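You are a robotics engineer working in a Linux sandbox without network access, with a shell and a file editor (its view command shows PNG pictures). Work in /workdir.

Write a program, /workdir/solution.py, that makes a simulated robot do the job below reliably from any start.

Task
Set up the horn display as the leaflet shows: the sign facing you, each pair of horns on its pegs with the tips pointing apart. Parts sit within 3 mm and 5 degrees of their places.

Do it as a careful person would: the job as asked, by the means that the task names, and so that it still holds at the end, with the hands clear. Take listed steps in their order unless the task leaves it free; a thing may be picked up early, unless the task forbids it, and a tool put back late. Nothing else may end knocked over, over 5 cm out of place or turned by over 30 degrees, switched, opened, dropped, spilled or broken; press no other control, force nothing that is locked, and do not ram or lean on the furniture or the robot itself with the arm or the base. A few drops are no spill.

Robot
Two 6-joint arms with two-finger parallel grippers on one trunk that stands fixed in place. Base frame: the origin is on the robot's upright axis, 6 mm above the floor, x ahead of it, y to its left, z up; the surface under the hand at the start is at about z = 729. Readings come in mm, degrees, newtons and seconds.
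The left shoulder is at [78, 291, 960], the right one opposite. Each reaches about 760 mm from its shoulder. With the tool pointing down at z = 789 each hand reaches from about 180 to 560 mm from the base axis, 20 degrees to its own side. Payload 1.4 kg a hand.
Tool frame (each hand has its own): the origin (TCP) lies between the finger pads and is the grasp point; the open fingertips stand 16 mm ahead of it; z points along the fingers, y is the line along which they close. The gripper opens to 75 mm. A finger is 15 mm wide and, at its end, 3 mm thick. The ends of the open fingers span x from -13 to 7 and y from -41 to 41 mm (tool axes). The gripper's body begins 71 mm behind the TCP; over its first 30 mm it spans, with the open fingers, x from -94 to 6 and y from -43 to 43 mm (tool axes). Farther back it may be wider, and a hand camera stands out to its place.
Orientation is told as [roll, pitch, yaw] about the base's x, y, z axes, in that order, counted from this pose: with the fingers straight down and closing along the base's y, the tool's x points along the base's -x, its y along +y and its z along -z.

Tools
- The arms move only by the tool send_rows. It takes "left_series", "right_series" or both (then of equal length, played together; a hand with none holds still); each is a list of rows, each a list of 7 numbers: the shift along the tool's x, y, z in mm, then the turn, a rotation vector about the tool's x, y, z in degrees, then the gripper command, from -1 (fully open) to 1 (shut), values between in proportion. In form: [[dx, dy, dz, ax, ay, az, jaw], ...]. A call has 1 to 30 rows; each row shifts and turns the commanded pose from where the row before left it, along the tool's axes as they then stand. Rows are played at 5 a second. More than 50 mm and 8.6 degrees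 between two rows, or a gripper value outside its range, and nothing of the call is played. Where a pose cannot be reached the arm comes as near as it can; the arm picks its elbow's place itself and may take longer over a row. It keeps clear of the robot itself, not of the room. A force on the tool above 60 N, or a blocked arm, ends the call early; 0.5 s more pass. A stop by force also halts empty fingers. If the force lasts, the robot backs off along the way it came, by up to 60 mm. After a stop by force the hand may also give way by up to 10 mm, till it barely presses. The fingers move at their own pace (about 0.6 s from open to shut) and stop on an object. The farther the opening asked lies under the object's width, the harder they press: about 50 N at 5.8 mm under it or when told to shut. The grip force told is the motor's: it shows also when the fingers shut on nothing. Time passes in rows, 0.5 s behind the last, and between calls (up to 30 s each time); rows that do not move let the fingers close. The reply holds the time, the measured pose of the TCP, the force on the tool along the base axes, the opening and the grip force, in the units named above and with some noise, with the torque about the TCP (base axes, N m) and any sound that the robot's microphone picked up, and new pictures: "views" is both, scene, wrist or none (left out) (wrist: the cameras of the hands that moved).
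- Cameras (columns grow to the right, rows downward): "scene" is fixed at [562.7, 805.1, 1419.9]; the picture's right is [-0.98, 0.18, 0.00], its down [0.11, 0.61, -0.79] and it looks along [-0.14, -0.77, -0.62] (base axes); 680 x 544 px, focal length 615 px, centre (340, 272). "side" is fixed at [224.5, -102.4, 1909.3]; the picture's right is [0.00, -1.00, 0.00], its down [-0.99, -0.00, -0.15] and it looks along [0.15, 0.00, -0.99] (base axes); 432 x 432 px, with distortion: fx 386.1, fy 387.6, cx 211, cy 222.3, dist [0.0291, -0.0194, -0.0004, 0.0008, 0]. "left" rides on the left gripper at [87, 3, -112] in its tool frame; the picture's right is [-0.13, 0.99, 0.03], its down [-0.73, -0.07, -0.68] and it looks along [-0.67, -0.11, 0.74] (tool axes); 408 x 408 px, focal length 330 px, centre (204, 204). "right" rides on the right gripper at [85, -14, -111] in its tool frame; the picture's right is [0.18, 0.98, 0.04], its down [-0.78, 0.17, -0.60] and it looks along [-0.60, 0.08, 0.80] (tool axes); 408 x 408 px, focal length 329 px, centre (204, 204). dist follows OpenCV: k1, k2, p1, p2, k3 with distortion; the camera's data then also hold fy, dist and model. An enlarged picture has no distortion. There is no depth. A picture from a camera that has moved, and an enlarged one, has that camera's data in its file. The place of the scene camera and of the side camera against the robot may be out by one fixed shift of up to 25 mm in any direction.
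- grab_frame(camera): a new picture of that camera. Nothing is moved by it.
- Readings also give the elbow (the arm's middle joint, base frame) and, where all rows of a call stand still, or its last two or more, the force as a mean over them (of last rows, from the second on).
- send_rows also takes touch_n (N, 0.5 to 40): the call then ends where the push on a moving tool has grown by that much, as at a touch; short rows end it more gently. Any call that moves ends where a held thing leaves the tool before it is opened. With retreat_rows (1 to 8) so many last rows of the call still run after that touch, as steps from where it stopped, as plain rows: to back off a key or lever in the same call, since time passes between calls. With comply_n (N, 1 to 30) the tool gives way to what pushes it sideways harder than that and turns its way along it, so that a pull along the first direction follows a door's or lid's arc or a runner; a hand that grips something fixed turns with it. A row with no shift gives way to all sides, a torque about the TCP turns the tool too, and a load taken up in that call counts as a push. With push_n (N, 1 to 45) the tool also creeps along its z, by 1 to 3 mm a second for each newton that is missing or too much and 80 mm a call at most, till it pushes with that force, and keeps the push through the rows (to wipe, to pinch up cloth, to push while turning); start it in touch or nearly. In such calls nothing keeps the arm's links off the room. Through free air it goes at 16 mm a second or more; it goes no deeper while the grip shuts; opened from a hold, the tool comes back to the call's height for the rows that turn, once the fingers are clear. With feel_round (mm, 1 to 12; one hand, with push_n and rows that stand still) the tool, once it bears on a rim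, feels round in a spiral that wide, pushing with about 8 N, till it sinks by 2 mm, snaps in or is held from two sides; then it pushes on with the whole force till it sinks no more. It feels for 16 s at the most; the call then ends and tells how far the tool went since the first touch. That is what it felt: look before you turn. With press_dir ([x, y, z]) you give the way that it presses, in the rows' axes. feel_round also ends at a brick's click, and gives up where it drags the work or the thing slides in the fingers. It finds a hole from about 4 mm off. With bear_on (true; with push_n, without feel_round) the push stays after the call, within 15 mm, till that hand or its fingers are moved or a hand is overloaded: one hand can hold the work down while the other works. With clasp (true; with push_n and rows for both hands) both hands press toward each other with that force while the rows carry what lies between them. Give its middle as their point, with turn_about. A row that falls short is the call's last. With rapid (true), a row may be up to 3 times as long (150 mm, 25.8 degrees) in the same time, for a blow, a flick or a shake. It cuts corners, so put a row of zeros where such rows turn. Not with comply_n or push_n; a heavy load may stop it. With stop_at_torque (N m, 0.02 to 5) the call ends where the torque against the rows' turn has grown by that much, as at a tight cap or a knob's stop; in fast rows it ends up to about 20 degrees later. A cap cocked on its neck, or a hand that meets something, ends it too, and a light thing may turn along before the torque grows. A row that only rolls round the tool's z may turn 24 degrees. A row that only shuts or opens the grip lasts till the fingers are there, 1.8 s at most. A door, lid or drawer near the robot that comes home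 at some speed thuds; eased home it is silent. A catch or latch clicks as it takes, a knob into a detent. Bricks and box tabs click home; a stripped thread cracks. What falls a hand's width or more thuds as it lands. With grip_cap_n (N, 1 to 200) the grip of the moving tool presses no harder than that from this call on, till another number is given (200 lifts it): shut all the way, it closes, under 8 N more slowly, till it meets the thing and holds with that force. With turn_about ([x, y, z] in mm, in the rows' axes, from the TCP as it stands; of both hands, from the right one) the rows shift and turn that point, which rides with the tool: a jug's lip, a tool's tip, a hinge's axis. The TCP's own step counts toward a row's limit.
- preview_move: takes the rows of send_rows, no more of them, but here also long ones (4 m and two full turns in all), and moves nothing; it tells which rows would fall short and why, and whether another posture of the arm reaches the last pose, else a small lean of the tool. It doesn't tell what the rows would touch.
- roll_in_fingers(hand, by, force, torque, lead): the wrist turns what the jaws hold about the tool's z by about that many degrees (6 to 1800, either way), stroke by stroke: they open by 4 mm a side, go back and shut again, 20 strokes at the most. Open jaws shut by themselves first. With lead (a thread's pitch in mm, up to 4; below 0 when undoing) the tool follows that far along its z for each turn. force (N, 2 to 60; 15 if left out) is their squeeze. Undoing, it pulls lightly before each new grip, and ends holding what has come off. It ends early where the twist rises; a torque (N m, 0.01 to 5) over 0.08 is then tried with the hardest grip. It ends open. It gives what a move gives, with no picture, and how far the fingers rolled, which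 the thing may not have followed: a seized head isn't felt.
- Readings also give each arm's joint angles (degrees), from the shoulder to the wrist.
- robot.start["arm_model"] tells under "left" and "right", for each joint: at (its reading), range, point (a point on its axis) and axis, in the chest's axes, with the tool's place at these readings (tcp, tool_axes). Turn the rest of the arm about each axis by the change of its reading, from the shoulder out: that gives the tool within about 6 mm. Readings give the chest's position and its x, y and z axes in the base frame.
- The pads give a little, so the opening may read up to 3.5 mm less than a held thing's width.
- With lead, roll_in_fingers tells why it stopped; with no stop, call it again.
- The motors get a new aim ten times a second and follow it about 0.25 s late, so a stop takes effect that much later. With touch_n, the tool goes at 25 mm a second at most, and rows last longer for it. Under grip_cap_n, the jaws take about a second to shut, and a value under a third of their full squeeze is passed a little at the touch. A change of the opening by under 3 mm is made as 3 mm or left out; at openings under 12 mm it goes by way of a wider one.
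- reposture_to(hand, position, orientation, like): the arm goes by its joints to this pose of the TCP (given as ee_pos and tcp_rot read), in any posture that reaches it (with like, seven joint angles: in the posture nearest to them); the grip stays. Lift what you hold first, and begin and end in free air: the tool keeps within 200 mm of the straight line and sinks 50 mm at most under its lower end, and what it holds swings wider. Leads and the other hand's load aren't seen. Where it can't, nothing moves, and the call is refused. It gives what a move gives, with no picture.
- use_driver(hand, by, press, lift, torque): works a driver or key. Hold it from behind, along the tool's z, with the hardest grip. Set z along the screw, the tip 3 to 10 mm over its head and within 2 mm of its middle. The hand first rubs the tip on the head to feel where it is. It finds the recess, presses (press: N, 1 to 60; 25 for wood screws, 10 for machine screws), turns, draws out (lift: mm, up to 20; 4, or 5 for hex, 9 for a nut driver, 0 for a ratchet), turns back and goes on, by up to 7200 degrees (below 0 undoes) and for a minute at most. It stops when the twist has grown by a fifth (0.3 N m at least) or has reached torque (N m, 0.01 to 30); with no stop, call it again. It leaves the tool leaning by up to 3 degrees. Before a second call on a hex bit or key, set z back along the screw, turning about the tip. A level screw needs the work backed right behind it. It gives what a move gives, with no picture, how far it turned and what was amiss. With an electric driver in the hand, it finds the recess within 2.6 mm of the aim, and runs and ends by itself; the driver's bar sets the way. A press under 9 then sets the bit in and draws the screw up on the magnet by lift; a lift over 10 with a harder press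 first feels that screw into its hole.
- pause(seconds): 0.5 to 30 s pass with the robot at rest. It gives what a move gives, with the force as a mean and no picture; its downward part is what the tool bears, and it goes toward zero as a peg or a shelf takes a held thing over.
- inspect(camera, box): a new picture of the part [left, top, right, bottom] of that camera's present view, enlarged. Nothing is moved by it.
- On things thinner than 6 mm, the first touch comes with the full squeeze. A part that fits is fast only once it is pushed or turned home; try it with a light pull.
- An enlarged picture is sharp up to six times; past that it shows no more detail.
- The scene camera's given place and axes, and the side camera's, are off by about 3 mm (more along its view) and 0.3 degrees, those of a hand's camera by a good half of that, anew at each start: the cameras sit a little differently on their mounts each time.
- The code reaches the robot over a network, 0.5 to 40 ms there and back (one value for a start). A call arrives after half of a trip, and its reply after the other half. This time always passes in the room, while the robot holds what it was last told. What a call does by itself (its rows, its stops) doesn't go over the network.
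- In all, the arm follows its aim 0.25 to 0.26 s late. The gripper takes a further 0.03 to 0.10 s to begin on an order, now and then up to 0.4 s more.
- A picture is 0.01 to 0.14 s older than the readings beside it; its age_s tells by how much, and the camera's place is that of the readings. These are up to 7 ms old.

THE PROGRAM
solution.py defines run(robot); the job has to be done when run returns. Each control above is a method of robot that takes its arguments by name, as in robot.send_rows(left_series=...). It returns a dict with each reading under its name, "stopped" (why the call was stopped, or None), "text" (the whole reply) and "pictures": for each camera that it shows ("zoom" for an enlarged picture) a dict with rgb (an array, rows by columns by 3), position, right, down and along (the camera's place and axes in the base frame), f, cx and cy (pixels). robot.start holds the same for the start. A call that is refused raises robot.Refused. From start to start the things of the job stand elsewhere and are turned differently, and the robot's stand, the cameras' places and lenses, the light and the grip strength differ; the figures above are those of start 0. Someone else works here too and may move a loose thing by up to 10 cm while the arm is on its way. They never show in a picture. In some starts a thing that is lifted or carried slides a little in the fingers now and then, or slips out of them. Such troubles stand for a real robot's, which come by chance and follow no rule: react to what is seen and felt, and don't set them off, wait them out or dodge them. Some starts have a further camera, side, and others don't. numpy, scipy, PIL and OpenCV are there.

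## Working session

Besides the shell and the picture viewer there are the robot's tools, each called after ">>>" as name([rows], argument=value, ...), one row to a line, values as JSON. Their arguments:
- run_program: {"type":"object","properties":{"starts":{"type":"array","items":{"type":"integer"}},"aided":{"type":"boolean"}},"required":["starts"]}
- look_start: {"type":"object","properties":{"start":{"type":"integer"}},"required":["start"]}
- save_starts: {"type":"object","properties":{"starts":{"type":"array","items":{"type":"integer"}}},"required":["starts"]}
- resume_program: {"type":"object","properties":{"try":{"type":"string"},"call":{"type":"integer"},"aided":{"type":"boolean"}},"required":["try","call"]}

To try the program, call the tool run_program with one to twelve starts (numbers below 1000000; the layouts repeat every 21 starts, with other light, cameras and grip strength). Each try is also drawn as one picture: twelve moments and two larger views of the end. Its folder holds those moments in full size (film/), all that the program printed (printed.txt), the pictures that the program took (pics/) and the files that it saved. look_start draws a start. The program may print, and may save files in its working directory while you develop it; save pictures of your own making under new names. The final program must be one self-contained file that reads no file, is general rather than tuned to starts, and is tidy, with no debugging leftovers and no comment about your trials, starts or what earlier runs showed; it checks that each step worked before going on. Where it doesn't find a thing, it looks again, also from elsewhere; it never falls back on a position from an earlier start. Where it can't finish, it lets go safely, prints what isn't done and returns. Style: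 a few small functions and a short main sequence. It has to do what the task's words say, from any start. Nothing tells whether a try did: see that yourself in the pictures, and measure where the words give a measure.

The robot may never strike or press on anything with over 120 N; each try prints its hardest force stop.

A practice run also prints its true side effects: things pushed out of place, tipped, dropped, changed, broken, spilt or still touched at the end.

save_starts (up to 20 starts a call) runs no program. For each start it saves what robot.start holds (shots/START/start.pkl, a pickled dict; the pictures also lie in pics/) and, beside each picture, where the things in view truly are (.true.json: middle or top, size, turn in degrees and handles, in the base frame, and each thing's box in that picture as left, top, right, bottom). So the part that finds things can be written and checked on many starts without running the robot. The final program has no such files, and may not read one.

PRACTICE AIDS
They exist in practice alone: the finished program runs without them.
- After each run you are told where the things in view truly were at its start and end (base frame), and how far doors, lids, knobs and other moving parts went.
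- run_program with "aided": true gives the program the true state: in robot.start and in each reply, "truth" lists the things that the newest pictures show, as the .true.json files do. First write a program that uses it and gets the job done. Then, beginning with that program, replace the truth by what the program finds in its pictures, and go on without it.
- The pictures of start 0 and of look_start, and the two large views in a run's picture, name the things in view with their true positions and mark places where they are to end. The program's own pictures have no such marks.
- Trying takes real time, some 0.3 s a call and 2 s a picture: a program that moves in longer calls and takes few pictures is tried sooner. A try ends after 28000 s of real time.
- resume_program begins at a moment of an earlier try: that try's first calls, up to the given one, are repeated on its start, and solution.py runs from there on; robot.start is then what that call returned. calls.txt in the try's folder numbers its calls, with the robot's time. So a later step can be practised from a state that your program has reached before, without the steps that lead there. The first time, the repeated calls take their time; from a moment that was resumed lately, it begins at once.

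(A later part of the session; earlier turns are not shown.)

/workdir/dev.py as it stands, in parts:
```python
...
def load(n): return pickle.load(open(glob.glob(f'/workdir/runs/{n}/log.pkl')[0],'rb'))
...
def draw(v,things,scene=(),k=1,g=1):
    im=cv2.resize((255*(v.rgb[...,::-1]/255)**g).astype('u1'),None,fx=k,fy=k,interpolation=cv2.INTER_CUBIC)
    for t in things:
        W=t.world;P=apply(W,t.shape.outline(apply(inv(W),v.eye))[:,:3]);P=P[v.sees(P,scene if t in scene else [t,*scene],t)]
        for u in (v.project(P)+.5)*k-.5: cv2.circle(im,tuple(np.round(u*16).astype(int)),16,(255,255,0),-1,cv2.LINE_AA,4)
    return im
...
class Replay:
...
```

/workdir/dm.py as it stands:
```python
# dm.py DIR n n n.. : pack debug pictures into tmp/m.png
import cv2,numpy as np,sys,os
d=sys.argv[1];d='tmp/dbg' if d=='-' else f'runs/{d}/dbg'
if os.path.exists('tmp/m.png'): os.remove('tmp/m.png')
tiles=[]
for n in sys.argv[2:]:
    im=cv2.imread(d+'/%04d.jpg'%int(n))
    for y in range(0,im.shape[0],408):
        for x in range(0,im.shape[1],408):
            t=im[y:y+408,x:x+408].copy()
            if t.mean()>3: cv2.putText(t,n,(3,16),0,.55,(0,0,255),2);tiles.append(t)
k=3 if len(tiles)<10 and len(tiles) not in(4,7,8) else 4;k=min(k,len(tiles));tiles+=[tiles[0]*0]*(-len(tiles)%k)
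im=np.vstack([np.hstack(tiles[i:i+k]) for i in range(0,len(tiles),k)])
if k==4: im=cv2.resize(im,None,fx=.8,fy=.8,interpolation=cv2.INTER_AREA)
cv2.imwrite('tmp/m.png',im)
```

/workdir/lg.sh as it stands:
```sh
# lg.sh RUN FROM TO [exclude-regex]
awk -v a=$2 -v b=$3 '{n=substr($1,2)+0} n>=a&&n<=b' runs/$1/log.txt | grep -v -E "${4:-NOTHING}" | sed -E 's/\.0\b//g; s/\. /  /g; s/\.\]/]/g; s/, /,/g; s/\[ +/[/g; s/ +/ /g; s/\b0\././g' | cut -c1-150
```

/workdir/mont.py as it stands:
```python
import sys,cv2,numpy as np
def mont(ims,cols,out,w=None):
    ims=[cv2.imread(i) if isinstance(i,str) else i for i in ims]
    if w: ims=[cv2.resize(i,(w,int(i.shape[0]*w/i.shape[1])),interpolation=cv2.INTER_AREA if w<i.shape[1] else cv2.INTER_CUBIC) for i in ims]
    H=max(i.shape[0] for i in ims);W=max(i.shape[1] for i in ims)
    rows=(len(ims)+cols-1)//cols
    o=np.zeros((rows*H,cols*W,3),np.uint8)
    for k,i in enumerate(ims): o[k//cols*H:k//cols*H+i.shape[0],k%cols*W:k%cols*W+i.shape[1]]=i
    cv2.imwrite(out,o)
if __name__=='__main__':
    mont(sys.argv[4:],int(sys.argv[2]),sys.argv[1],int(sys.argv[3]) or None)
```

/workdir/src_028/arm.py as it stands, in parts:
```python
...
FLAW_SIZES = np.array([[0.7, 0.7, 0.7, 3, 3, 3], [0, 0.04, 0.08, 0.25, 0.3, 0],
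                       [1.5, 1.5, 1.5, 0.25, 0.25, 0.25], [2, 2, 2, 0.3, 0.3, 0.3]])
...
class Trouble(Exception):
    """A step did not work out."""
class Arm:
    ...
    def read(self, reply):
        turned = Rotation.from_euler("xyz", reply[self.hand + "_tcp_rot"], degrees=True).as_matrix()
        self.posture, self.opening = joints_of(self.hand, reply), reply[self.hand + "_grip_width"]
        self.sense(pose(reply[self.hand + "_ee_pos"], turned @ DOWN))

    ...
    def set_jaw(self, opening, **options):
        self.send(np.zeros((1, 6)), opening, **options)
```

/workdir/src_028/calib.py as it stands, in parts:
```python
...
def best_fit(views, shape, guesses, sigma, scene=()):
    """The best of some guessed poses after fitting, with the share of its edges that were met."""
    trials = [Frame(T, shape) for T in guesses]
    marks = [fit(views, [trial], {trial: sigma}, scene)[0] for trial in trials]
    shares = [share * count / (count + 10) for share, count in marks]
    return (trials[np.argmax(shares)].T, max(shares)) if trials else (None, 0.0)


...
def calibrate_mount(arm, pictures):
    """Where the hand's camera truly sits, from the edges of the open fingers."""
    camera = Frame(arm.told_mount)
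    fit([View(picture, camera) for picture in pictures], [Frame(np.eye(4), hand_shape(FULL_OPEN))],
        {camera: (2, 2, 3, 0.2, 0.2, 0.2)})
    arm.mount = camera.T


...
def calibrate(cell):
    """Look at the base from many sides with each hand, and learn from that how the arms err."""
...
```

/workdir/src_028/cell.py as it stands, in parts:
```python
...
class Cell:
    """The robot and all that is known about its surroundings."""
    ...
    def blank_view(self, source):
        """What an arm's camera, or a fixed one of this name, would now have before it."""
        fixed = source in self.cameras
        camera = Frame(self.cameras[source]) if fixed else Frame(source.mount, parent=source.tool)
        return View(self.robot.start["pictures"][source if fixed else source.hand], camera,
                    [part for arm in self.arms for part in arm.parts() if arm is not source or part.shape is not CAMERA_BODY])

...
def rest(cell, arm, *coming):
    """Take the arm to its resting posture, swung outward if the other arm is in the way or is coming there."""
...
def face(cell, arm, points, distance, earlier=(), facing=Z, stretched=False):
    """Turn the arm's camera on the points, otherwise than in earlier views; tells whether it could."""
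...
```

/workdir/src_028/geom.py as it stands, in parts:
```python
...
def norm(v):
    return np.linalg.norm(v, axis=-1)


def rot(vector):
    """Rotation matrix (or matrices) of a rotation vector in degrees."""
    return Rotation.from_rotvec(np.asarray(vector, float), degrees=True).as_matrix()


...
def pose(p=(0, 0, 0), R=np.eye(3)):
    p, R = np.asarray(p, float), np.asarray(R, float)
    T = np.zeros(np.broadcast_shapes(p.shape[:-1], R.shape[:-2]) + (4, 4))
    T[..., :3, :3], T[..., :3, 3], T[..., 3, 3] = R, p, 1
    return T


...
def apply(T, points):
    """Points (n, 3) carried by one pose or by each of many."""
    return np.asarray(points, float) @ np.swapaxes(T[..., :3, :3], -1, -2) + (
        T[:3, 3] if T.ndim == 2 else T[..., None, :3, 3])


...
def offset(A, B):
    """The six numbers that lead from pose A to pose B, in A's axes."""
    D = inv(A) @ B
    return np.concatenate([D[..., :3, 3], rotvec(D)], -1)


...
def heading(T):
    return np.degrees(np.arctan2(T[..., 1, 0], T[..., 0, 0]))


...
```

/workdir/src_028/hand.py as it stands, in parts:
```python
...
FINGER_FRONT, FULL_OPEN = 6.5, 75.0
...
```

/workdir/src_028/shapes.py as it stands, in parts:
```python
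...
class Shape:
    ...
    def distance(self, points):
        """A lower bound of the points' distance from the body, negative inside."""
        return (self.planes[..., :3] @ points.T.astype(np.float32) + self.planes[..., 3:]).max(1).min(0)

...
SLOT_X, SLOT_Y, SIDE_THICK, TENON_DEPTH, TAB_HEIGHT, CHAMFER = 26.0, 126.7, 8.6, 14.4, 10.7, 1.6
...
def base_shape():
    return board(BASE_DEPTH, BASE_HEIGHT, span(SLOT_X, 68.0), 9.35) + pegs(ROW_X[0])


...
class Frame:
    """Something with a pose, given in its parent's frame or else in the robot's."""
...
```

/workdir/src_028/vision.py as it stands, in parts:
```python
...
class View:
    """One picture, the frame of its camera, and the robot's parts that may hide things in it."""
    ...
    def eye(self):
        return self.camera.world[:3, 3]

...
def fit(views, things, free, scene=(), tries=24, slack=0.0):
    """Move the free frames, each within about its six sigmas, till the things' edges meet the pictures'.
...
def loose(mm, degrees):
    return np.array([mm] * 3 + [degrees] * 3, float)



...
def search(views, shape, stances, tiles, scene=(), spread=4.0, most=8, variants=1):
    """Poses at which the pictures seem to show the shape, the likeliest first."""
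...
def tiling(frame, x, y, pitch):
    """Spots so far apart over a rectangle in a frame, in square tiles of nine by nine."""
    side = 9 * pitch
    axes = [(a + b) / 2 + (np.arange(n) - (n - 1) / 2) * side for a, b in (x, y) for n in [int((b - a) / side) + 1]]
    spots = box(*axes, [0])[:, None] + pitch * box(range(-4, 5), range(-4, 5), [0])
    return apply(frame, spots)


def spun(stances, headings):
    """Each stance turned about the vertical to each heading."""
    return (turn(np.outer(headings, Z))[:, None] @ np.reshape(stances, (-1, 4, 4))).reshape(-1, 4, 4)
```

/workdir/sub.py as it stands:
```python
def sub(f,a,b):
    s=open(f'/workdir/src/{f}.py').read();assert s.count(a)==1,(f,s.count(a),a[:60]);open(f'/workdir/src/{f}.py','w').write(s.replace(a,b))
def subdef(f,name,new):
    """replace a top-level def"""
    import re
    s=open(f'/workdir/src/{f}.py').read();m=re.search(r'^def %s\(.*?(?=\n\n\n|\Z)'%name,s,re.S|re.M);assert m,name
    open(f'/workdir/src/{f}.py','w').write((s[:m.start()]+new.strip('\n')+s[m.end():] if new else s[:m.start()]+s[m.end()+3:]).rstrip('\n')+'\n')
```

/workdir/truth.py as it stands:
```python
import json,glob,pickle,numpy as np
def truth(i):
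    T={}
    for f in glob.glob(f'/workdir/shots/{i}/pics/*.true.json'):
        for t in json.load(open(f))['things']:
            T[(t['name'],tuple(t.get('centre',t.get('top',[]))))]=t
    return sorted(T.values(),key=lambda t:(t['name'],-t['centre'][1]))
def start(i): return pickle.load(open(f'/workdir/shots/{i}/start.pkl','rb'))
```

```bash
cd /workdir; grep -n "#####" runs/028_start113/log.txt runs/028_start115/log.txt | cut -c1-80; cat runs/028_start119/log.txt | cut -c1-160; cat src/calib.py
```

```text
runs/028_start113/log.txt:20:[127] ##### left side 215.3
runs/028_start113/log.txt:54:[187] ##### right side 264.0
runs/028_start113/log.txt:88:[239] ##### lower shelf 309.1
runs/028_start113/log.txt:141:[350] ##### upper shelf 401.8
runs/028_start113/log.txt:199:[510] ##### sign 523.6
runs/028_start113/log.txt:279:[1150] ##### sign 1469.8
runs/028_start113/log.txt:308:[1507] ##### sign 2022.5
runs/028_start115/log.txt:18:[123] ##### left side 213.6
runs/028_start115/log.txt:70:[226] ##### right side 299.2
runs/028_start115/log.txt:113:[316] ##### lower shelf 375.9
runs/028_start115/log.txt:149:[400] ##### upper shelf 435.2
runs/028_start115/log.txt:195:[499] ##### sign 519.6
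runs/028_start115/log.txt:312:[772] ##### sign 748.5
runs/028_start115/log.txt:325:[773] ##### sign 753.2

# ---------------------------------------------------------------- calibrating on the base
def best_fit(views, shape, guesses, sigma, scene=()):
    """The best of some guessed poses after fitting, with the share of its edges that were met."""
    trials = [Frame(T, shape) for T in guesses]
    marks = [fit(views, [trial], {trial: sigma}, scene)[0] for trial in trials]
    shares = [share * count / (count + 10) for share, count in marks]
    return (trials[np.argmax(shares)].T, max(shares)) if trials else (None, 0.0)


def find_base(cell):
    """The base's rough pose, from the fixed cameras or else from the hands'."""
    shape, bench = base_shape(), pose((500, 0, 760))
    tiles, stances = tiling(bench, (-160, 160), (-340, 340), 8), spun(np.eye(4), range(-28, 29, 4))
    spots = [None] * len(cell.cameras) + [(0, y, 0) for y in (100, -100, 250, -250, 0, 0)]
    found = []
    for source, spot in zip(list(cell.cameras) + cell.arms * 3, spots):
        if spot is None or face(cell, source, apply(bench, [spot]), 480):
            views = [cell.view(source, None if spot else tiles.reshape(-1, 3))]
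            found.append(best_fit(views, shape, search(views, shape, stances, tiles, spread=9), (8, 8, 20, 1, 1, 2)))
            if found[-1][1] > 0.6:
                break
            if spot:
                rest(cell, source)
    T, share = max(found, key=lambda pair: pair[1])
    if share < 0.3:
        raise Trouble("the base was not found")
    cell.base = Frame(pose(T[:3, 3], rot(Z * heading(T))), shape, kind="base")
    cell.things, cell.mounted = [cell.base], [cell.base]


def apparent_base(cell, view):
    """Where the base seems to be to a camera whose own pose is only roughly known."""
    base = cell.base
    stances, tiles = spun(pose(R=base.T[:3, :3]), range(-9, 10, 3)), tiling(base.T, (-60, 60), (-60, 60), 5)
    guesses = [base.T] + search([view], base.shape, stances, tiles, spread=8, most=3)
    return best_fit([view], base.shape, guesses, (6, 6, 12, 3, 3, 2), cell.things[1:])[0]


class Sighting:
    """A hand camera's view with the arm's readings, and the directions in which it saw landmarks."""

    def __init__(self, cell, arm):
        self.view, self.arm = cell.view(arm), arm
        self.sensed, self.posture, self.marks = arm.sensed, arm.posture, {}

    def measure(self, cell, thing, guess):
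        seen, view = Frame(guess, thing.shape), self.view
        others = [other for other in cell.things if other is not thing]
        share, count = fit([view], [seen], {seen: loose(3, 0.5)}, others, 12)[0]
        points = thing.shape.outline(apply(inv(seen.T), view.eye))[:, :3]
        self.marks.pop(thing, None)
        if share > 0.48 and count > 0.3 * len(points):
            points = points[view.sees(apply(seen.T, points), others)]
            points = points[np.linspace(0, len(points) - 1, 12).astype(int)]
            self.marks[thing] = points / cell.scale, unit(apply(inv(view.camera.world) @ seen.T, points))


def adjust(cell, sightings):
    """Find the arms' flaws, the things' poses and the kit's scale that best explain the sightings."""
    poses = np.array([thing.T for thing in cell.things])
    data = [[np.array(column) for column in zip(*[(s.sensed, s.posture, cell.things.index(thing), *marks)
                                                  for s in sightings if s.arm is arm for thing, marks in s.marks.items()])]
            for arm in cell.arms]

    def unpack(x):
        moves = x[49:].reshape(-1, 4)
        moved = pose(poses[:, :3, 3] + 50 * moves[:, :3], rot(10 * moves[:, 3:] * Z) @ poses[:, :3, :3])
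        return x[:48].reshape(2, 4, 6) * FLAW_SIZES, 1 + 0.04 * x[48], moved

    def misses(x):
        (flaws, scale, moved), found = unpack(x), [x]
        for arm, own, columns in zip(cell.arms, flaws, data):
            if columns:
                sensed, postures, which, landmarks, rays = columns
                seen = apply(inv(arm.corrected(sensed, postures, own) @ arm.mount) @ moved[which], landmarks * scale)
                miss = (seen - rays * norm(seen)[..., None]).reshape(len(seen), -1) / 1.2
                found.append((miss / (1 + norm(miss)[:, None] ** 2 / 9) ** 0.35).ravel())
        return np.concatenate(found)

    known = np.r_[np.ravel([arm.flaws / np.maximum(FLAW_SIZES, 1e-9) for arm in cell.arms]), (cell.scale - 1) / 0.04]
    flaws, cell.scale, moved = unpack(optimize.least_squares(misses, np.r_[known, np.zeros(4 * len(poses))], max_nfev=12, ftol=1e-3).x)
    for thing, T in zip(cell.things, moved):
        thing.T, thing.shape = T, cell.shape(thing.kind)
    for arm, own in zip(cell.arms, flaws):
        arm.flaws = own
        arm.sense(arm.sensed)
    for s in sightings:
        s.view.camera.parent.T = s.arm.corrected(s.sensed, s.posture, s.arm.flaws)


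def refine(cell, sightings):
    """Measure every known thing anew in every sighting, and adjust to that."""
    for sighting, thing in itertools.product(sightings, cell.things):
        sighting.measure(cell, thing, thing.T)
    adjust(cell, sightings)


def calibrate_mount(arm, pictures):
    """Where the hand's camera truly sits, from the edges of the open fingers."""
    camera = Frame(arm.told_mount)
    fit([View(picture, camera) for picture in pictures], [Frame(np.eye(4), hand_shape(FULL_OPEN))],
        {camera: (2, 2, 3, 0.2, 0.2, 0.2)})
    arm.mount = camera.T


def calibrate_fixed_camera(cell, name):
    """Where a fixed camera truly is among the known things; it is given up if they can't be made out."""
    views = [cell.view(name, thing.corners) for thing in cell.things[:6]]
    pivot = Frame(cell.base.T)
    camera = Frame(inv(apparent_base(cell, cell.view(name, cell.base.middle + 250 * SPHERE))) @ cell.cameras[name], parent=pivot)
    for view in views:
        view.camera = camera
    for sigma in (loose(4, 1), loose(1.5, 0.3)):
        marks = fit(views, cell.things, {pivot: sigma}, cell.things, 12)
    cell.cameras[name] = camera.world
    if marks.prod(1).sum() < 0.3 * marks[:, 1].sum() + 20:
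        del cell.cameras[name]


def calibrate(cell):
    """Look at the base from many sides with each hand, and learn from that how the arms err."""
    sightings = []
    for arm in cell.arms:
        arm.set_jaw(FULL_OPEN)
        calibrate_mount(arm, [cell.robot.grab_frame(camera=arm.hand)["pictures"][arm.hand]])
        rest(cell, arm)
    find_base(cell)
    for arm in cell.arms:
        rest(cell, cell.other(arm))
        own = []
        for _ in range(12):
            points = apply(cell.base.T, cell.base.shape.edges[::8, :3] * [1, 1, 0] + Z)
            if sum(bool(s.marks) for s in own) < 8 and face(cell, arm, points, 340, [s.view for s in own]):
                own.append(Sighting(cell, arm))
                own[-1].measure(cell, cell.base, apparent_base(cell, own[-1].view))
                if len(own) % 3 == 0:
                    adjust(cell, sightings + own)
        if sum(bool(s.marks) for s in own) < 4:
            raise Trouble(f"the {arm.hand} hand's camera could not make out the base")
        sightings += own
    adjust(cell, sightings)
    refine(cell, sightings)
    return sightingscat: runs/028_start119/log.txt: No such file or directory
```

```bash
cd /workdir; sed -n 40,60p dev.py | cut -c1-200; cat > tmp/a.py <<'E'
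from dev import *
import dev
np.set_printoptions(precision=2,suppress=True,linewidth=160)
dev.log=dev.show=lambda *a:0
R=Replay('028_start119');dev.REC=R;cell=Cell(R);ims=[]
bf=dev.best_fit
def b(views,shape,g,*a):
    T,s=bf(views,shape,g,*a);print(R.n,T[:3,3],heading(T),round(s,2));ims.append(cv2.resize(draw(views[0],[Frame(T,shape)],g=.7),(400,400),interpolation=cv2.INTER_AREA));return T,s
dev.best_fit=b
try: calibrate(cell)
except Trouble as e: print(e)
cv2.imwrite('tmp/m.png',np.vstack([np.hstack(ims[:3]),np.hstack(ims[3:6])]))
E
python - < tmp/a.py
```

```text
            return r
        return call
def replay(run,upto=1e9,patch='',quiet=False):
    """runs that try's own solution.py on its record; returns its globals"""
    G={};exec(compile(open(f'/workdir/runs/{run}/solution.py').read(),f'/workdir/runs/{run}/solution.py','exec'),G);G['_lf']=open(os.devnull,'w') if quiet else sys.stdout;G['draw']=draw;G['End']=End;G
    try: G['run'](Replay(run,upto))
    except End: pass
    except G['Trouble'] as e: print('Trouble',e)
    return G
class Fake:
    """kinematic stand-in for the robot"""
    class Refused(Exception): pass
    def __init__(s,i): s.start=start(i);s.r=dict(s.start);s.T={h:rd(s.r,h) for h in SHOULDER};s.rows=0
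    def send_rows(s,**k):
        for h in SHOULDER:
            for row in k.get(h+'_series',[]):
                assert norm(np.array(row[:3]))<=50 and norm(np.array(row[3:6]))<=8.6,row
                s.T[h]=s.T[h]@step(np.array(row[:6]));s.r[h+'_grip_width']=(1-row[6])*37.5;s.rows+=1
            q=solve_arm(h,s.T[h])[0];g=1 if h=='left' else -1
            s.r[h+'_ee_pos']=s.T[h][:3,3];s.r[h+'_tcp_rot']=Rotation.from_matrix(s.T[h][:3,:3]@DOWN).as_euler('xyz',degrees=True);s.r[h+'_joint angles']=[-g*q[0],q[1],0,q[2]+90,q[3]+90,g*q[4]+90,g*q[5
        s.rows+=3;return s.r
7 [567.26  42.16 813.05] 2.2433206334430635 0.71
9 [507.4   43.84 810.57] 4.92981577094471 0.36
11 [531.88  17.74 819.55] 1.4830408984961625 0.43
13 [518.42 -14.19 809.59] 0.2945105056933169 0.52
15 [523.84   6.84 810.09] 0.22124038823035103 0.34
17 [563.77  25.81 779.91] 0.6178051852159084 0.84
19 [530.64  71.43 801.24] 0.0775324317457982 0.4
21 [522.71  26.15 783.75] 1.168396549532513 0.42
23 [534.92  43.6  783.44] -4.553035046218778 0.36
25 [516.39   8.84 782.81] 0.3077981737025198 0.48
27 [548.29  11.97 778.46] -3.9820864087715786 0.42
29 [516.84 -20.22 781.46] -7.538886121518739 0.41
31 [543.45   5.34 762.27] -3.350298106055214 0.46
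the left hand's camera could not make out the base
```

View /workdir/tmp/m.png

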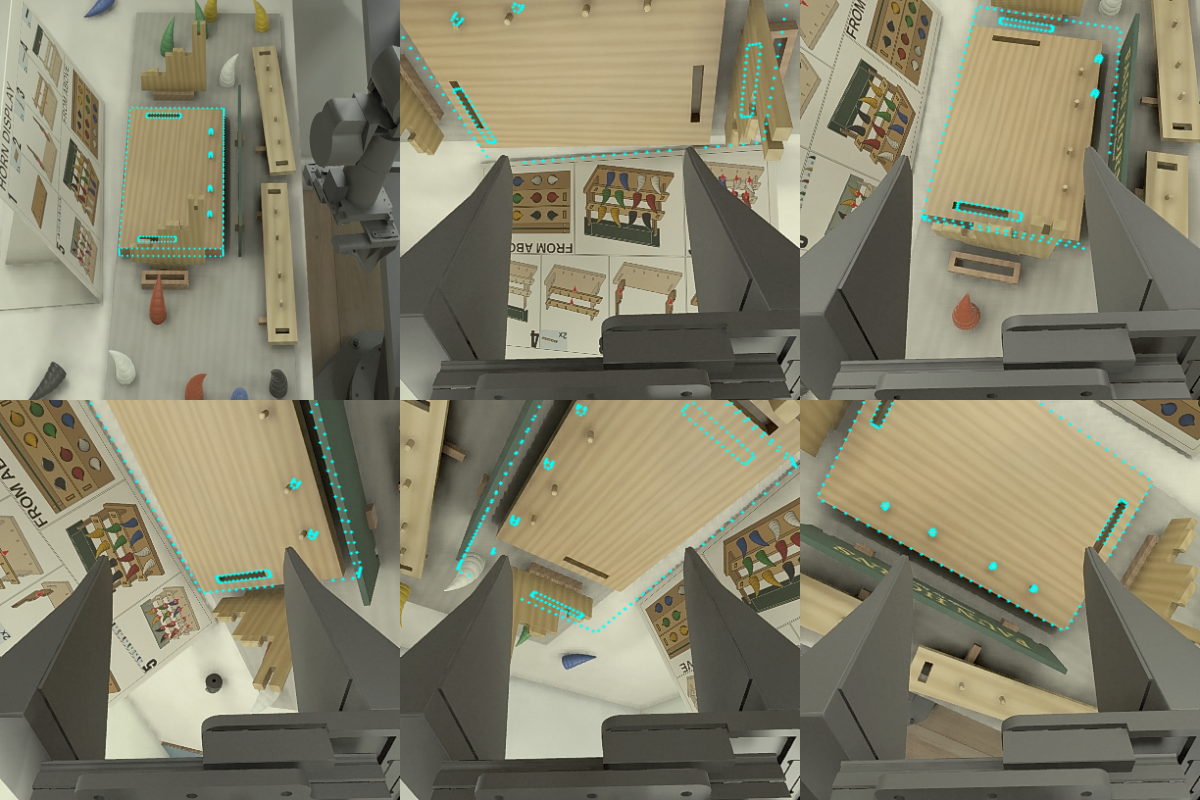

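```bash
cd /workdir; cat > tmp/a.py <<'E'
from sub import *
subdef('calib','find_base','''
def find_base(cell):
    """The base's rough pose, from the fixed cameras or else from the hands'; one view tells little about its distance."""
    shape, bench = base_shape(), pose((500, 0, 760))
    tiles, stances = tiling(bench, (-160, 160), (-340, 340), 8), spun(np.eye(4), range(-28, 29, 4))
    spots = [None] * len(cell.cameras) + [(0, y, 0) for y in (100, -100, 250, -250, 0, 0)]
    found = []
    for source, spot in zip(list(cell.cameras) + cell.arms * 3, spots):
        if spot is None or face(cell, source, apply(bench, [spot]), 480):
            view = cell.view(source, None if spot else tiles.reshape(-1, 3))
            T, share = best_fit([view], shape, search([view], shape, stances, tiles, spread=9), (8, 8, 20, 1, 1, 2))
            if share > 0.3:
                sight = T[:3, 3] - view.eye
                found.append((share, pose(T[:3, 3] + 0.7 * sight * (bench - T)[2, 3] / sight[2], rot(Z * heading(T)))))
            if share > 0.6:
                break
            if spot:
                rest(cell, source)
    if not found:
        raise Trouble("the base was not found")
    cell.base = Frame(max(found, key=lambda pair: pair[0])[1], shape, kind="base")
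    cell.things, cell.mounted = [cell.base], [cell.base]
''')
subdef('calib','apparent_base','''
def apparent_base(cell, view):
    """Where the base seems to be to a camera whose own pose is only roughly known."""
    base, found = cell.base, []
    stances, tiles = spun(pose(R=base.T[:3, :3]), range(-9, 10, 3)), tiling(base.T, (-80, 80), (-80, 80), 5)
    for rise in (0, -25, 25, -50, 50):
        guesses = [base.T] + search([view], base.shape, stances, tiles + rise * Z, spread=8, most=3)
        found.append(best_fit([view], base.shape, guesses, (6, 6, 12, 3, 3, 2), cell.things[1:]))
        if found[-1][1] > 0.66:
            break
    return max(found, key=lambda pair: pair[1])[0]
''')
E
python - < tmp/a.py; cat > t34.py <<'E'
# calibration views of recorded runs: base found in each? (uncalibrated arm)
from dev import *
import dev
np.set_printoptions(precision=0,suppress=True,linewidth=160)
dev.log=dev.show=lambda *a:0
for run in sorted(glob.glob('runs/'+sys.argv[1]+'*')):
    run=run[5:];R=Replay(run);dev.REC=R;cell=Cell(R)
    try:
        for arm in cell.arms:
            arm.set_jaw(FULL_OPEN);calibrate_mount(arm, [cell.robot.grab_frame(camera=arm.hand)["pictures"][arm.hand]]);rest(cell, arm)
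        find_base(cell)
    except End: continue
    o=[]
    for name,k,r in R.it:
        if 'left_ee_pos' in r:
            for a in cell.arms: a.read(r)
        if name=='inspect':
            a=cell.arms[k['camera']=='right'];p=r['pictures']['zoom'];p['rgb']=cv2.imdecode(p['rgb'],1);b=cell.blank_view(a);v=View(p,b.camera,b.screens)
            t=Frame(apparent_base(cell,v),cell.base.shape);o.append(fit([v],[t],{t:loose(3,.5)},[],12)[0,0])
            if len(o)==12: break
    print(run[4:],cell.base.T[:3,3],np.array(o)*100,flush=True)
E
python t34.py 028 & python t34.py 027; wait
```

```text
start101 [ 470. -113.  754.] [68. 63. 84. 66. 66. 84. 83. 85. 65. 72. 84. 64.]
start105 [ 564. -145.  770.] [64. 65. 79. 65. 64. 73. 49. 65. 86. 71. 91. 77.]
start63 [ 532. -134.  771.] [73. 80. 47. 70. 42. 79. 69. 70. 73. 83. 81. 88.]
start106 [560. -41. 748.] [63. 74. 75. 81. 73. 70. 64. 76. 61. 81. 81. 82.]
start108 [ 448. -137.  765.] [91. 74. 51. 83. 62. 70. 65. 79. 81. 82. 91. 66.]
start64 [551. -75. 754.] [65. 64. 70. 82. 61. 59. 73. 83. 78. 63. 65. 78.]
start110 [ 452. -207.  761.] [75. 56. 72. 86. 67. 78. 71. 77. 86. 88. 87. 83.]
start69 [ 555. -130.  765.] [64. 81. 85. 82. 82. 70. 45. 83. 65. 73. 64. 76.]
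start76 [ 466. -100.  757.] [87. 61. 90. 65. 94. 71. 85. 74. 83. 68. 78. 86.]
start111 [ 553. -109.  767.] [67. 86. 66. 77. 59. 79. 60. 56. 69. 73. 78. 65.]
start113 [ 422. -241.  761.] [66. 79. 78. 72. 62. 77. 66. 82. 72. 78. 82. 74.]
start79 [476.   2. 763.] [83. 76. 65. 74. 61. 64. 65. 77. 82. 86. 72. 68.]
start83 [527.  26. 747.] [73. 78. 53. 86. 70. 81. 73. 57. 68. 84. 80. 73.]
start115 [577.  52. 771.] [64. 74. 64. 82. 62. 76. 74. 65. 63. 76. 59. 64.]
start84 [ 556. -131.  769.] [81. 76. 79. 85. 54. 81. 78. 84. 82. 80. 81. 82.]
start116 [ 499. -155.  768.] [60. 80. 83. 78. 78. 80. 82. 78. 80. 79. 81. 90.]
start86 [ 477. -199.  754.] [64. 62. 82. 65. 75. 72. 90. 81. 72. 80. 91. 81.]
start118 [ 473. -102.  757.] [81. 67. 84. 87. 81. 78. 79. 72. 78. 80. 68. 78.]
start91 [502. 127. 765.] [71. 84. 76. 74. 73. 78. 69. 84. 81. 82. 84. 86.]
start119 [571.   9. 776.] [87. 72. 84. 79. 91. 83. 61. 60. 66. 83. 65. 77.]
start95 [ 507. -152.  767.] [71. 74. 83. 69. 66. 75. 68. 56. 68. 70. 68. 87.]
start124 [527. -50. 763.] [85. 74. 78. 72. 87. 85. 72. 83. 81. 80. 85. 85.]
start98 [540. -16. 762.] [81. 76. 80. 74. 63. 83. 51. 88. 71. 64. 82. 79.]
start125 [535.  25. 748.] [77. 68. 73. 78. 77. 64. 45. 74. 81. 83. 81. 81.]
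```

```bash
cd /workdir; bash lg.sh 028_start115 499 773 "ease|settle|meas|set in|drawn| off "| cut -c1-140 | uniq -c | cut -c6-; echo; bash lg.sh 028_start113 510 1000 "ease|settle|set in|drawn| off "| cut -c1-140| uniq -c | cut -c6- | head -50
```

```text
 1 [499] ##### sign 519.6
 1 [499] == hand over 12.4 right sign [-0 -47.2 61 ] [0 -5.9 -8.1] [0 0 0]
 1 [521] grip 5.3 5.93 [-.6 -.3 -.6 -.1 .1 -0 ] F[-1.1,-.6,-.3] g5.3/52 lag[1.5 1 -3.2]
 1 [563] grip 5.3 5.93 [-.2 -.3 .1 -.2 0 -.1] F[-.1,1.1,-.2] g5.3/52 lag[.1 .4 -.1]
 1 [572] == mount 5.02 left sign [.5 128 58 ] [0 -9.8 -2 ] [0 -10 0]
 1 [582] TROUBLE the sign has slid in the fingers
 1 [590] follow_base .57 [.3 -1.8 -3.1 .2 .3 .2] .65
 1 [590] == mount 6.22 left sign [.3 128 64.2] [0 -9.8 -2 ] [0 -10 0]
 1 [600] sight 2 13 False
 1 [628] PLUNGED 0 [.3 -.8 33.1 1.5 -.6 28.1] rim 33.23 push [2.8 .2 7.2] drift [-.1 -.3] F[-2,-2.6,-1.4] g5.3/52 lag[3.4 2.6 2.5]
 1 [649] PLUNGED 1 [-4.8 -4.5 36.4 2.4 -3.3 28.7] rim 33.23 push [1.7 -1.5 8.4] drift [-.1 -.3] F[-1.1,-1,2.4] g5.3/51 lag[2.4 1.9 5.8]
 1 [652] sight 2 27 True
 1 [652] KEEP IN SIGHT
 1 [675] PLUNGED 2 [-2.2 .9 34 .9 1.4 28.4] rim 33.23 push [.7 .7 5.2] drift [-.1 -.3] F[-1.4,-.6,1.3] g5.3/51 lag[1.5 2.3 2.8]
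 1 [702] PLUNGED 3 [.4 .5 28.5 1.2 .6 27.9] rim 33.23 push [1.3 -.8 4.9] drift [-.1 -.3] F[1.5,1.3,1.6] g5.3/52 lag[1.7 2.7 1 ]
 1 [704] righted [.8 7.4 25.7 .1 -7.2 -.4] F[-2,-.2,.1] g5.3/51 lag[1.5 3.5 -.8]
 1 [714] AUDIT .63 [.5 5.5 11.2 .7 .5 -.1]
 1 [714] == nudge .86 left sign [-7.7 160.7 28.9] [9.7 -.7 -2.5] [0 0 0]
 1 [735] nudge 5.48 23.48 F[.8,.2,.5] g23.7/0 lag[.1 2.6 -.4]
 1 [736] nudged [-.4 -24.4 -4.4] F[-1.4,.7,.6] g23.7/0 lag[-0 1.7 2.3]
 1 [744] AUDIT .55 [-.7 -.8 2.5 .8 .1 -.2]
 1 [744] == nudge .85 right sign [-7.7 -160.7 28.9] [9.7 .7 -2.5] [0 0 0]
 1 [762] nudge -.99 20.99 F[-1.2,.3,.5] g23.7/0 lag[.8 2.5 -1.1]
 1 [763] nudged [-.2 18.9 -7.4] F[1,1.2,.5] g23.7/0 lag[1 .4 -2.3]
 1 [771] AUDIT .66 [1 5.2 14.2 1.9 .4 -.3]
 7 [771] NO MOVE
 1 [772] ##### sign 748.5
12 [772] NO MOVE
 1 [773] ##### sign 753.2
12 [773] NO MOVE

 1 [510] ##### sign 523.6
 1 [510] == mount 1.47 right sign [0 -1.2 49.8] [-0 3.1 -9.5] [0 -2 0]
 1 [517] meas sign [1.63] [[.85,256]] seat [0 .1 -.1 0 0 0 ] piv [-.1 0 -.8]
 1 [525] meas sign [1.65] [[.86,254]] seat [0 .1 -.1 0 -0 -0 ] piv [-.4 .1 -.4]
 1 [530] grip 5 5.74 [.2 -.3 .5 -0 0 -.4] F[-.1,-.6,.1] g5/52 lag[-.1 1.2 -3.2]
 1 [539] meas sign [1.58] [[.84,189]] seat [.1 -.5 0 -.2 0 -.3] piv [-0 -.2 -.4]
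 1 [540] STOP stopped in row 3 (right hand): the held thing left the tool; the commanded pose is now the measured one dth: 0
 1 [540] TROUBLE the right arm was stopped (stopped in row 3 (right hand): the held thing left the tool; the commanded pose is now the measured
 1 [548] follow_base .71 [-.4 -.6 .1 -.1 0 -.2] .71
 1 [556] meas sign [.69,.65,.65] [[.16,397]] seat [-.1 -.3 .1 -.3 -.1 0 ] piv [.4 0 .2]
 1 [562] look_for 110 .4 [151.4 -60.6 -103.4 2.7 -1.9 10.3] 
 1 [612] cand sign .45 [261 61.1 775.6]
 1 [619] examined .46
 1 [619] cand sign .38 [255.4 -597.9 789.8]
 1 [626] examined 0
 1 [626] cand sign .28 [443 187.7 787.4]
 1 [633] examined .33
 1 [633] cand sign .19 [113.9 -568.8 773.5]
 1 [640] examined .35
 1 [690] cand sign .42 [258.5 48.6 774.2]
 1 [696] examined .51
 1 [696] == mount 4.65 right sign [-0 48.4 33.9] [0 -1 -9.9] [0 -2 0]
 1 [705] meas sign [.85,.74,.8] [[.44,263]] seat [-.1 0 .1 .1 0 .1] piv [.4 -.1 3.9]
 1 [705] TROUBLE the sign is not where it should be
 1 [712] follow_base .75 [-.1 .2 .1 .1 .6 -.2] .72
 1 [721] meas sign [.74,.6,.59] [[.36,336]] seat [-0 .1 0 0 .3 0 ] piv [-.5 -.5 1.1]
 1 [727] look_for 110 .38 [6.9 83.3 -12.6 -.1 .2 -.3] 
 1 [777] cand sign .54 [184.6 -282 770.1]
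 1 [783] examined .38
 1 [783] cand sign .44 [260.4 56.5 775.1]
 1 [789] examined .47
 1 [789] cand sign .43 [185.7 -310.7 779.5]
 1 [796] examined .33
 1 [846] cand sign .52 [204.7 -193.6 771.6]
 1 [848] examined .52
 1 [848] == mount 2.3 right sign [0 -61.6 49.6] [-0 4.1 -9.1] [0 -2 0]
 1 [854] meas sign [1.09,1.01,1.02] [[.57,238]] seat [-0 -.1 0 0 0 -0 ] piv [-.3 -1.5 .3]
 1 [860] meas sign [.98,.9,.88] [[.52,157]] seat [0 .1 -.1 -0 -.2 -0 ] piv [.1 -0 3.1]
 1 [860] TROUBLE the sign is not where it should be
 1 [867] follow_base .68 [-.4 -.5 -.3 .1 .4 -.2] .75
 1 [875] meas sign [.87,.68,.62] [[.44,376]] seat [-.1 -0 .1 -0 -.1 0 ] piv [.7 1.1 -.9]
 1 [881] look_for 110 .43 [2.3 33.8 -11.8 -0 .1 -0 ] 
 1 [931] cand sign .44 [333.7 -205.1 808.6]
 1 [937] examined .35
 1 [937] cand sign .39 [455.8 186.1 781.5]
 1 [944] examined .33
 1 [944] cand sign .36 [271.3 -605.6 783.2]
 1 [951] examined .34
 1 [951] cand sign .3 [232.2 -97.8 773.2]
 1 [957] examined .36
```

```bash
cd /workdir; python dm.py 028_start115 744 771; bash lg.sh 028_start115 700 771 "ease|settle|set in|drawn| off |NO MOVE" | grep meas | cut -c1-140; grep -h -B1 AUDIT runs/028_start115/log.txt | grep meas | sed -E 's/ +/ /g' | cut -c1-150 | head -4
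```

```text
[702] meas sign [1.29,1.18,1.12] [[.72,322],[.57,271],[.58,212]] seat [.2 -.1 -.4 -.2 .2 .1] piv [-.3 .2 .8]
[714] meas sign [1.08,1.11,1.07] [[.66,244],[.55,237],[.55,224]] seat [.5 -1.5 1.6 .7 .5 -.1] piv [-0 -.5 .7]
[722] meas sign [1.44] [[.75,368]] seat [0 -.1 -.1 -0 -0 -0 ] piv [1.6 -3.5 2.7]
[730] meas sign [1.45] [[.74,345]] seat [-0 0 0 -0 -0 -0] piv [-.1 .5 .6]
[744] meas sign [1.08,.96,1.02] [[.57,232],[.53,233],[.56,227]] seat [-.7 -.8 2.5 .8 .1 -.2] piv [-.3 .1 .5]
[752] meas sign [1.18,1.03,.78] [[.61,325]] seat [0 -.2 -.1 -.1 -.1 -0 ] piv [4.5 -2.8 -3.6]
[760] meas sign [1.27,1.01,1] [[.66,324]] seat [.1 -.1 .1 -.1 -.1 -0 ] piv [1.9 1.4 .8]
[771] meas sign [1.08,1.14,.88] [[.68,247],[.54,235],[.56,230]] seat [1 5.2 14.2 1.9 .4 -.3] piv [-.3 .4 .8]
[225] meas side [1.07, 1.1, 1.11] [[0.57, 754.0], [0.73, 160.0]] seat [-0.4 1.1 -0. 0.6 -0.1 0.4] piv [-0.5 -1.1 -0.3]
[315] meas side [1.3, 1.16, 1.15] [[0.66, 692.0], [0.69, 99.0]] seat [-0.2 0.6 -0.2 0.9 0.1 0.3] piv [-0.4 -1.5 -0.6]
[399] meas shelf [1.41, 1.16] [[0.7, 569.0], [0.71, 455.0], [0.75, 550.0]] seat [ 0.4 -0.4 0. 0.1 -0. 0.1] piv [-0.3 -0.6 -0.1]
[498] meas shelf [1.25, 1.22] [[0.71, 355.0], [0.61, 432.0], [0.64, 372.0]] seat [-0. -0.9 -0.2 0.1 -0.1 0.2] piv [-0.5 -1. -0. ]
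```

View /workdir/tmp/m.png

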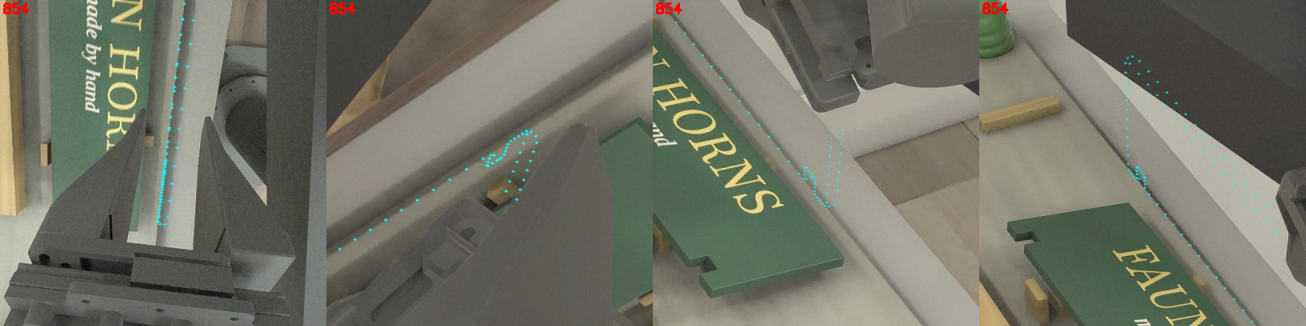

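```bash
cd /workdir; python dm.py 028_start113 854; for r in runs/02[678]_start*; do echo -n "${r#runs/0}: "; awk '/##### sign/{s=1} /##### left .* horn|##### right .* horn/{exit} /AUDIT/{printf "%s%s ", s?"S":"", $3}' $r/log.txt; echo; done | sed 's/_start/_/; s/0\././g'; grep -h "meas s" runs/02[678]*/log.txt | python -c "
import sys,re
for l in sys.stdin:
    m=re.search(r'seat \[(.*?)\] piv \[(.*?)\]',l)
    if m:
        v=[float(x) for x in m[1].split()]
        if max(map(abs,v))>4: print(l.split()[2],v,end='; ')"
```

```text
26_63: .74 .77 .77 .78 S.76 S.82 S.85 
26_64: .72 .74 .73 .74 S.88 S.89 
26_66: .75 .76 .76 .78 S.91 S.9 
26_69: .76 .81 .75 .77 S.81 S.84 S.83 
26_71: .73 .79 .76 .78 S.82 S.83 
26_73: .72 .76 .76 .74 S.84 S.88 
26_74: .75 .78 .78 .76 S.77 S.78 
26_76: .79 .77 .74 .76 S.82 S.82 
26_77: .76 .72 .74 .67 S.71 S.77 
26_79: .69 .13 
26_82: .76 .81 .73 .74 S.8 S.82 S.81 S.83 
26_83: .76 .75 .76 .75 S.73 S.8 
27_101: .7 .75 .75 .76 S.85 S.85 
27_63: .75 .76 .76 .78 S.78 S.84 
27_64: .72 .75 .75 .74 S.86 S.89 
27_69: .78 .8 .77 .78 S.83 S.81 S.84 
27_76: .78 .79 .75 .76 S.79 S.79 
27_79: .71 .75 .73 .75 S.78 S.8 
27_83: .75 .75 .74 .76 S.81 S.81 
27_84: .78 .76 .79 .8 S.85 S.85 
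27_86: .73 .76 .78 .8 S.79 S.8 
27_91: .73 .79 .76 .76 S.77 S.82 
27_95: .67 .73 .75 .73 S.8 S.85 
27_98: .77 .78 .74 .72 S.78 S.83 
28_105: .74 .76 .77 .78 S.8 S.84 
28_106: .76 .81 .77 .77 S.79 S.83 
28_108: .73 .8 .76 .76 S.84 S.87 
28_110: .76 .75 .75 .78 S.76 S.78 
28_111: .67 .74 .71 .72 S.81 S.84 S.85 
28_113: .72 .81 .7 .72 
28_115: .56 .65 .69 .69 S.63 S.55 S.66 
28_116: .74 .74 .77 .71 S.83 S.81 
28_118: .79 .79 .73 .67 S.72 S.87 
28_119: 
28_124: .77 .8 .75 .75 S.79 S.85 S.85 
28_125: .76 .75 .81 .78 S.87 S.87 
sign [10.3, -1.1, -2.6, -0.5, 0.4, 0.5]; sign [-13.4, -0.2, 7.6, -0.0, -1.0, -0.2]; sign [0.4, -4.8, 0.0, 0.1, -0.2, 0.0]; sign [0.0, -2.1, 9.8, 0.0, -0.2, 0.1]; sign [0.1, 4.4, 0.0, 0.1, -0.1, -0.1]; sign [0.8, -4.6, 9.3, 0.1, -0.2, 0.1]; shelf [2.1, 0.1, 7.2, 0.3, -0.1, 0.2]; sign [1.8, -0.5, -4.8, -0.1, 0.3, 0.1]; side [-2.3, 5.5, -24.9, 9.1, -11.4, -19.8]; side [7.4, 3.6, -3.5, 7.8, -3.8, -9.6]; side [-6.1, -0.5, -2.2, 4.7, -11.6, -4.1]; shelf [1.8, 0.1, 0.9, 0.1, 4.2, -0.2]; sign [0.4, -2.1, 9.4, 0.0, -0.2, 0.0]; sign [0.4, -1.0, 9.4, 0.0, -0.1, 0.0]; sign [-4.3, -0.2, -0.9, -0.1, 1.1, 0.3]; sign [4.6, 0.1, -0.4, 0.0, -1.1, 0.0]; shelf [0.5, -0.0, 7.8, -0.3, 2.5, 0.1]; sign [0.7, -1.2, 9.2, 0.1, -0.2, 0.1]; side [4.8, -2.4, 2.8, -2.1, -0.2, 0.4]; sign [0.0, -6.8, 0.1, 0.1, -0.1, -0.0]; shelf [3.6, 0.1, 7.1, -0.1, 0.1, 0.1]; sign [2.8, -0.6, -4.1, -0.2, 0.4, 0.2]; sign [2.0, -0.7, -5.9, -0.4, 0.0, -0.2]; sign [0.1, 5.4, -0.0, 0.1, -0.4, 0.1]; sign [0.5, -2.2, 9.4, 0.1, -0.3, 0.1]; shelf [-2.7, 4.1, -2.3, -0.1, -0.2, -0.9]; sign [5.3, 3.5, -0.8, -1.7, -9.5, -0.7]; sign [-3.2, -0.7, -4.3, -0.5, -3.2, 0.1]; sign [6.0, 0.2, 1.3, 0.0, -0.0, -0.1]; sign [1.0, 5.2, 14.2, 1.9, 0.4, -0.3]; sign [1.5, -0.5, -4.2, -0.1, 0.2, -0.2]; side [-0.8, -10.4, -0.3, -2.5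, -1.0, 1.5]; sign [-1.4, -0.4, 12.3, -0.2, 0.1, 0.0]; sign [0.3, -1.1, 9.6, 0.1, -0.0, 0.0]; awk: fatal: cannot open file `runs/028_start119/log.txt' for reading: No such file or directory
```

View /workdir/tmp/m.png

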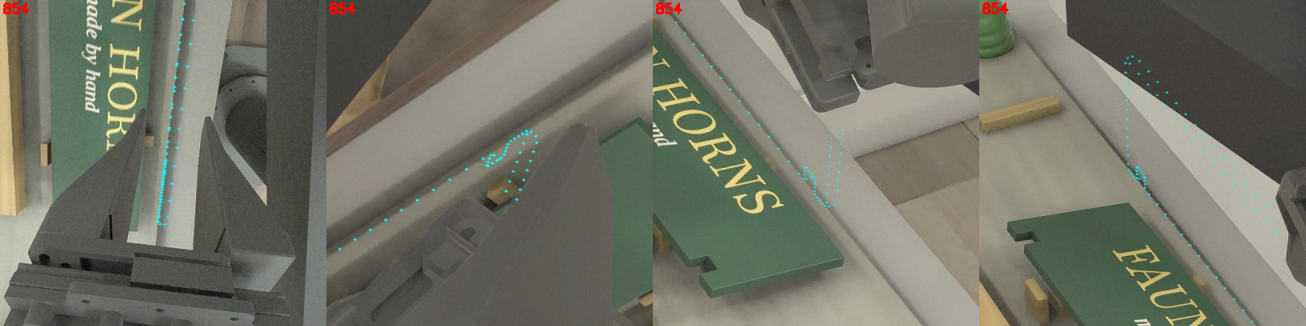

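```bash
cd /workdir; cat > tmp/a.py <<'E'
from looks import *
np.set_printoptions(precision=1,suppress=True,linewidth=200)
tr={105:(590,-12,556,-273),106:(597,67,581,-176),108:(496,5,462,-249),110:(514,-76,468,-324),111:(607,0,562,-254),113:(481,-106,426,-354),115:(591,194,640,-63),116:(560,-24,514,-277),118:(494,29,482,-216),124:(561,91,558,-163),125:(562,141,565,-104)}
for s,t in tr.items():
    run=f'028_start{s}';S=sorted(int(re.findall(r'state(\d+)',f)[0]) for f in glob.glob(f'/workdir/runs/{run}/state*.pkl'))
    d=pickle.load(open(f'runs/{run}/state{S[0]}.pkl','rb'));a,b=np.array(t[:2]),np.array(t[2:]);B=d['things'][0]['T']
    print(s,'scale err %.1f%%'%(100*(d['scale']-norm(a-b)/253)),apply(B,SLOT_X*d['scale']*X)[:2]-(a+b)/2,*[offset(m2,m1) for f,m1,m2 in d['arms']],list(d['cameras']))
    if s==115:
        for f,_,_ in d['arms']: print((f/np.maximum(FLAW_SIZES,1e-9)).ravel())
E
python - < tmp/a.py; python dm.py 028_start115 225
```

```text
105 scale err -0.1% [ 0.1 -1.2] [-0.9  0.3  0.4  0.1 -0.   0.1] [ 1.1 -0.4 -1.   0.   0.  -0. ] ['scene', 'side']
106 scale err 0.4% [-0.4 -1.1] [-0.7  0.4 -1.3 -0.   0.  -0. ] [ 0.4  0.1 -0.2  0.   0.   0.1] ['scene', 'side']
108 scale err -0.2% [ 0.2 -0.9] [ 1.2  1.5  0.3  0.   0.  -0. ] [ 0.6  0.9  1.1 -0.1  0.   0. ] ['scene', 'side']
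110 scale err -0.4% [-5.7 -0.9] [ 1.6  0.9 -1.9 -0.   0.1 -0. ] [-0.2 -0.3 -0.7  0.   0.  -0. ] ['scene', 'side']
111 scale err -0.5% [-2.1  0.4] [-1.2  1.9 -1.1 -0.  -0.1 -0.1] [ 3.  -1.4 -2.   0.   0.1  0. ] ['scene', 'side']
113 scale err -0.5% [-3.6  0.2] [ 1.   1.2 -3.8 -0.   0.  -0.1] [ 0.   0.8 -1.  -0.   0.  -0. ] ['scene', 'side']
115 scale err -0.2% [-0.1 -2.1] [-0.1  3.1 -2.4 -0.  -0.   0. ] [ 1.5 -0.1  3.7  0.   0.1 -0. ] ['scene', 'side']
[-1.  -0.4 -0.2  0.6  0.8 -0.3 -0.   1.1 -0.3  0.8  0.8 -0.  -0.2 -0.4 -0.5  0.1  0.1  0.2 -0.5 -0.5  0.7  0.5 -0.3  0.1]
[-0.2  1.1  0.8  0.9  0.6 -0.2  0.   0.1  0.2 -0.   2.8 -0.  -0.7  0.3 -0.   1.  -1.  -0.1  0.5  0.5 -0.7 -0.9 -2.7 -1. ]
116 scale err 0.1% [-0.1 -0.1] [ 1.3  0.8 -6.4 -0.  -0.  -0.2] [-1.4  0.7 -2.9 -0.  -0.   0. ] ['scene', 'side']
118 scale err -0.7% [-2.4  0.2] [-0.7  0.7 -2.1 -0.  -0.   0. ] [ 0.5  1.   0.9 -0.   0.   0. ] ['scene', 'side']
124 scale err -0.2% [-0.5 -0.8] [-1.1  2.8 -1.7 -0.1 -0.   0. ] [ 0.9  1.6  1.9 -0.   0.   0.1] ['scene', 'side']
125 scale err 0.0% [-0.1  0.7] [ 0.9  1.3 -1.4 -0.  -0.  -0.1] [-0.2 -1.1 -1.1  0.  -0.   0. ] ['scene', 'side']
```

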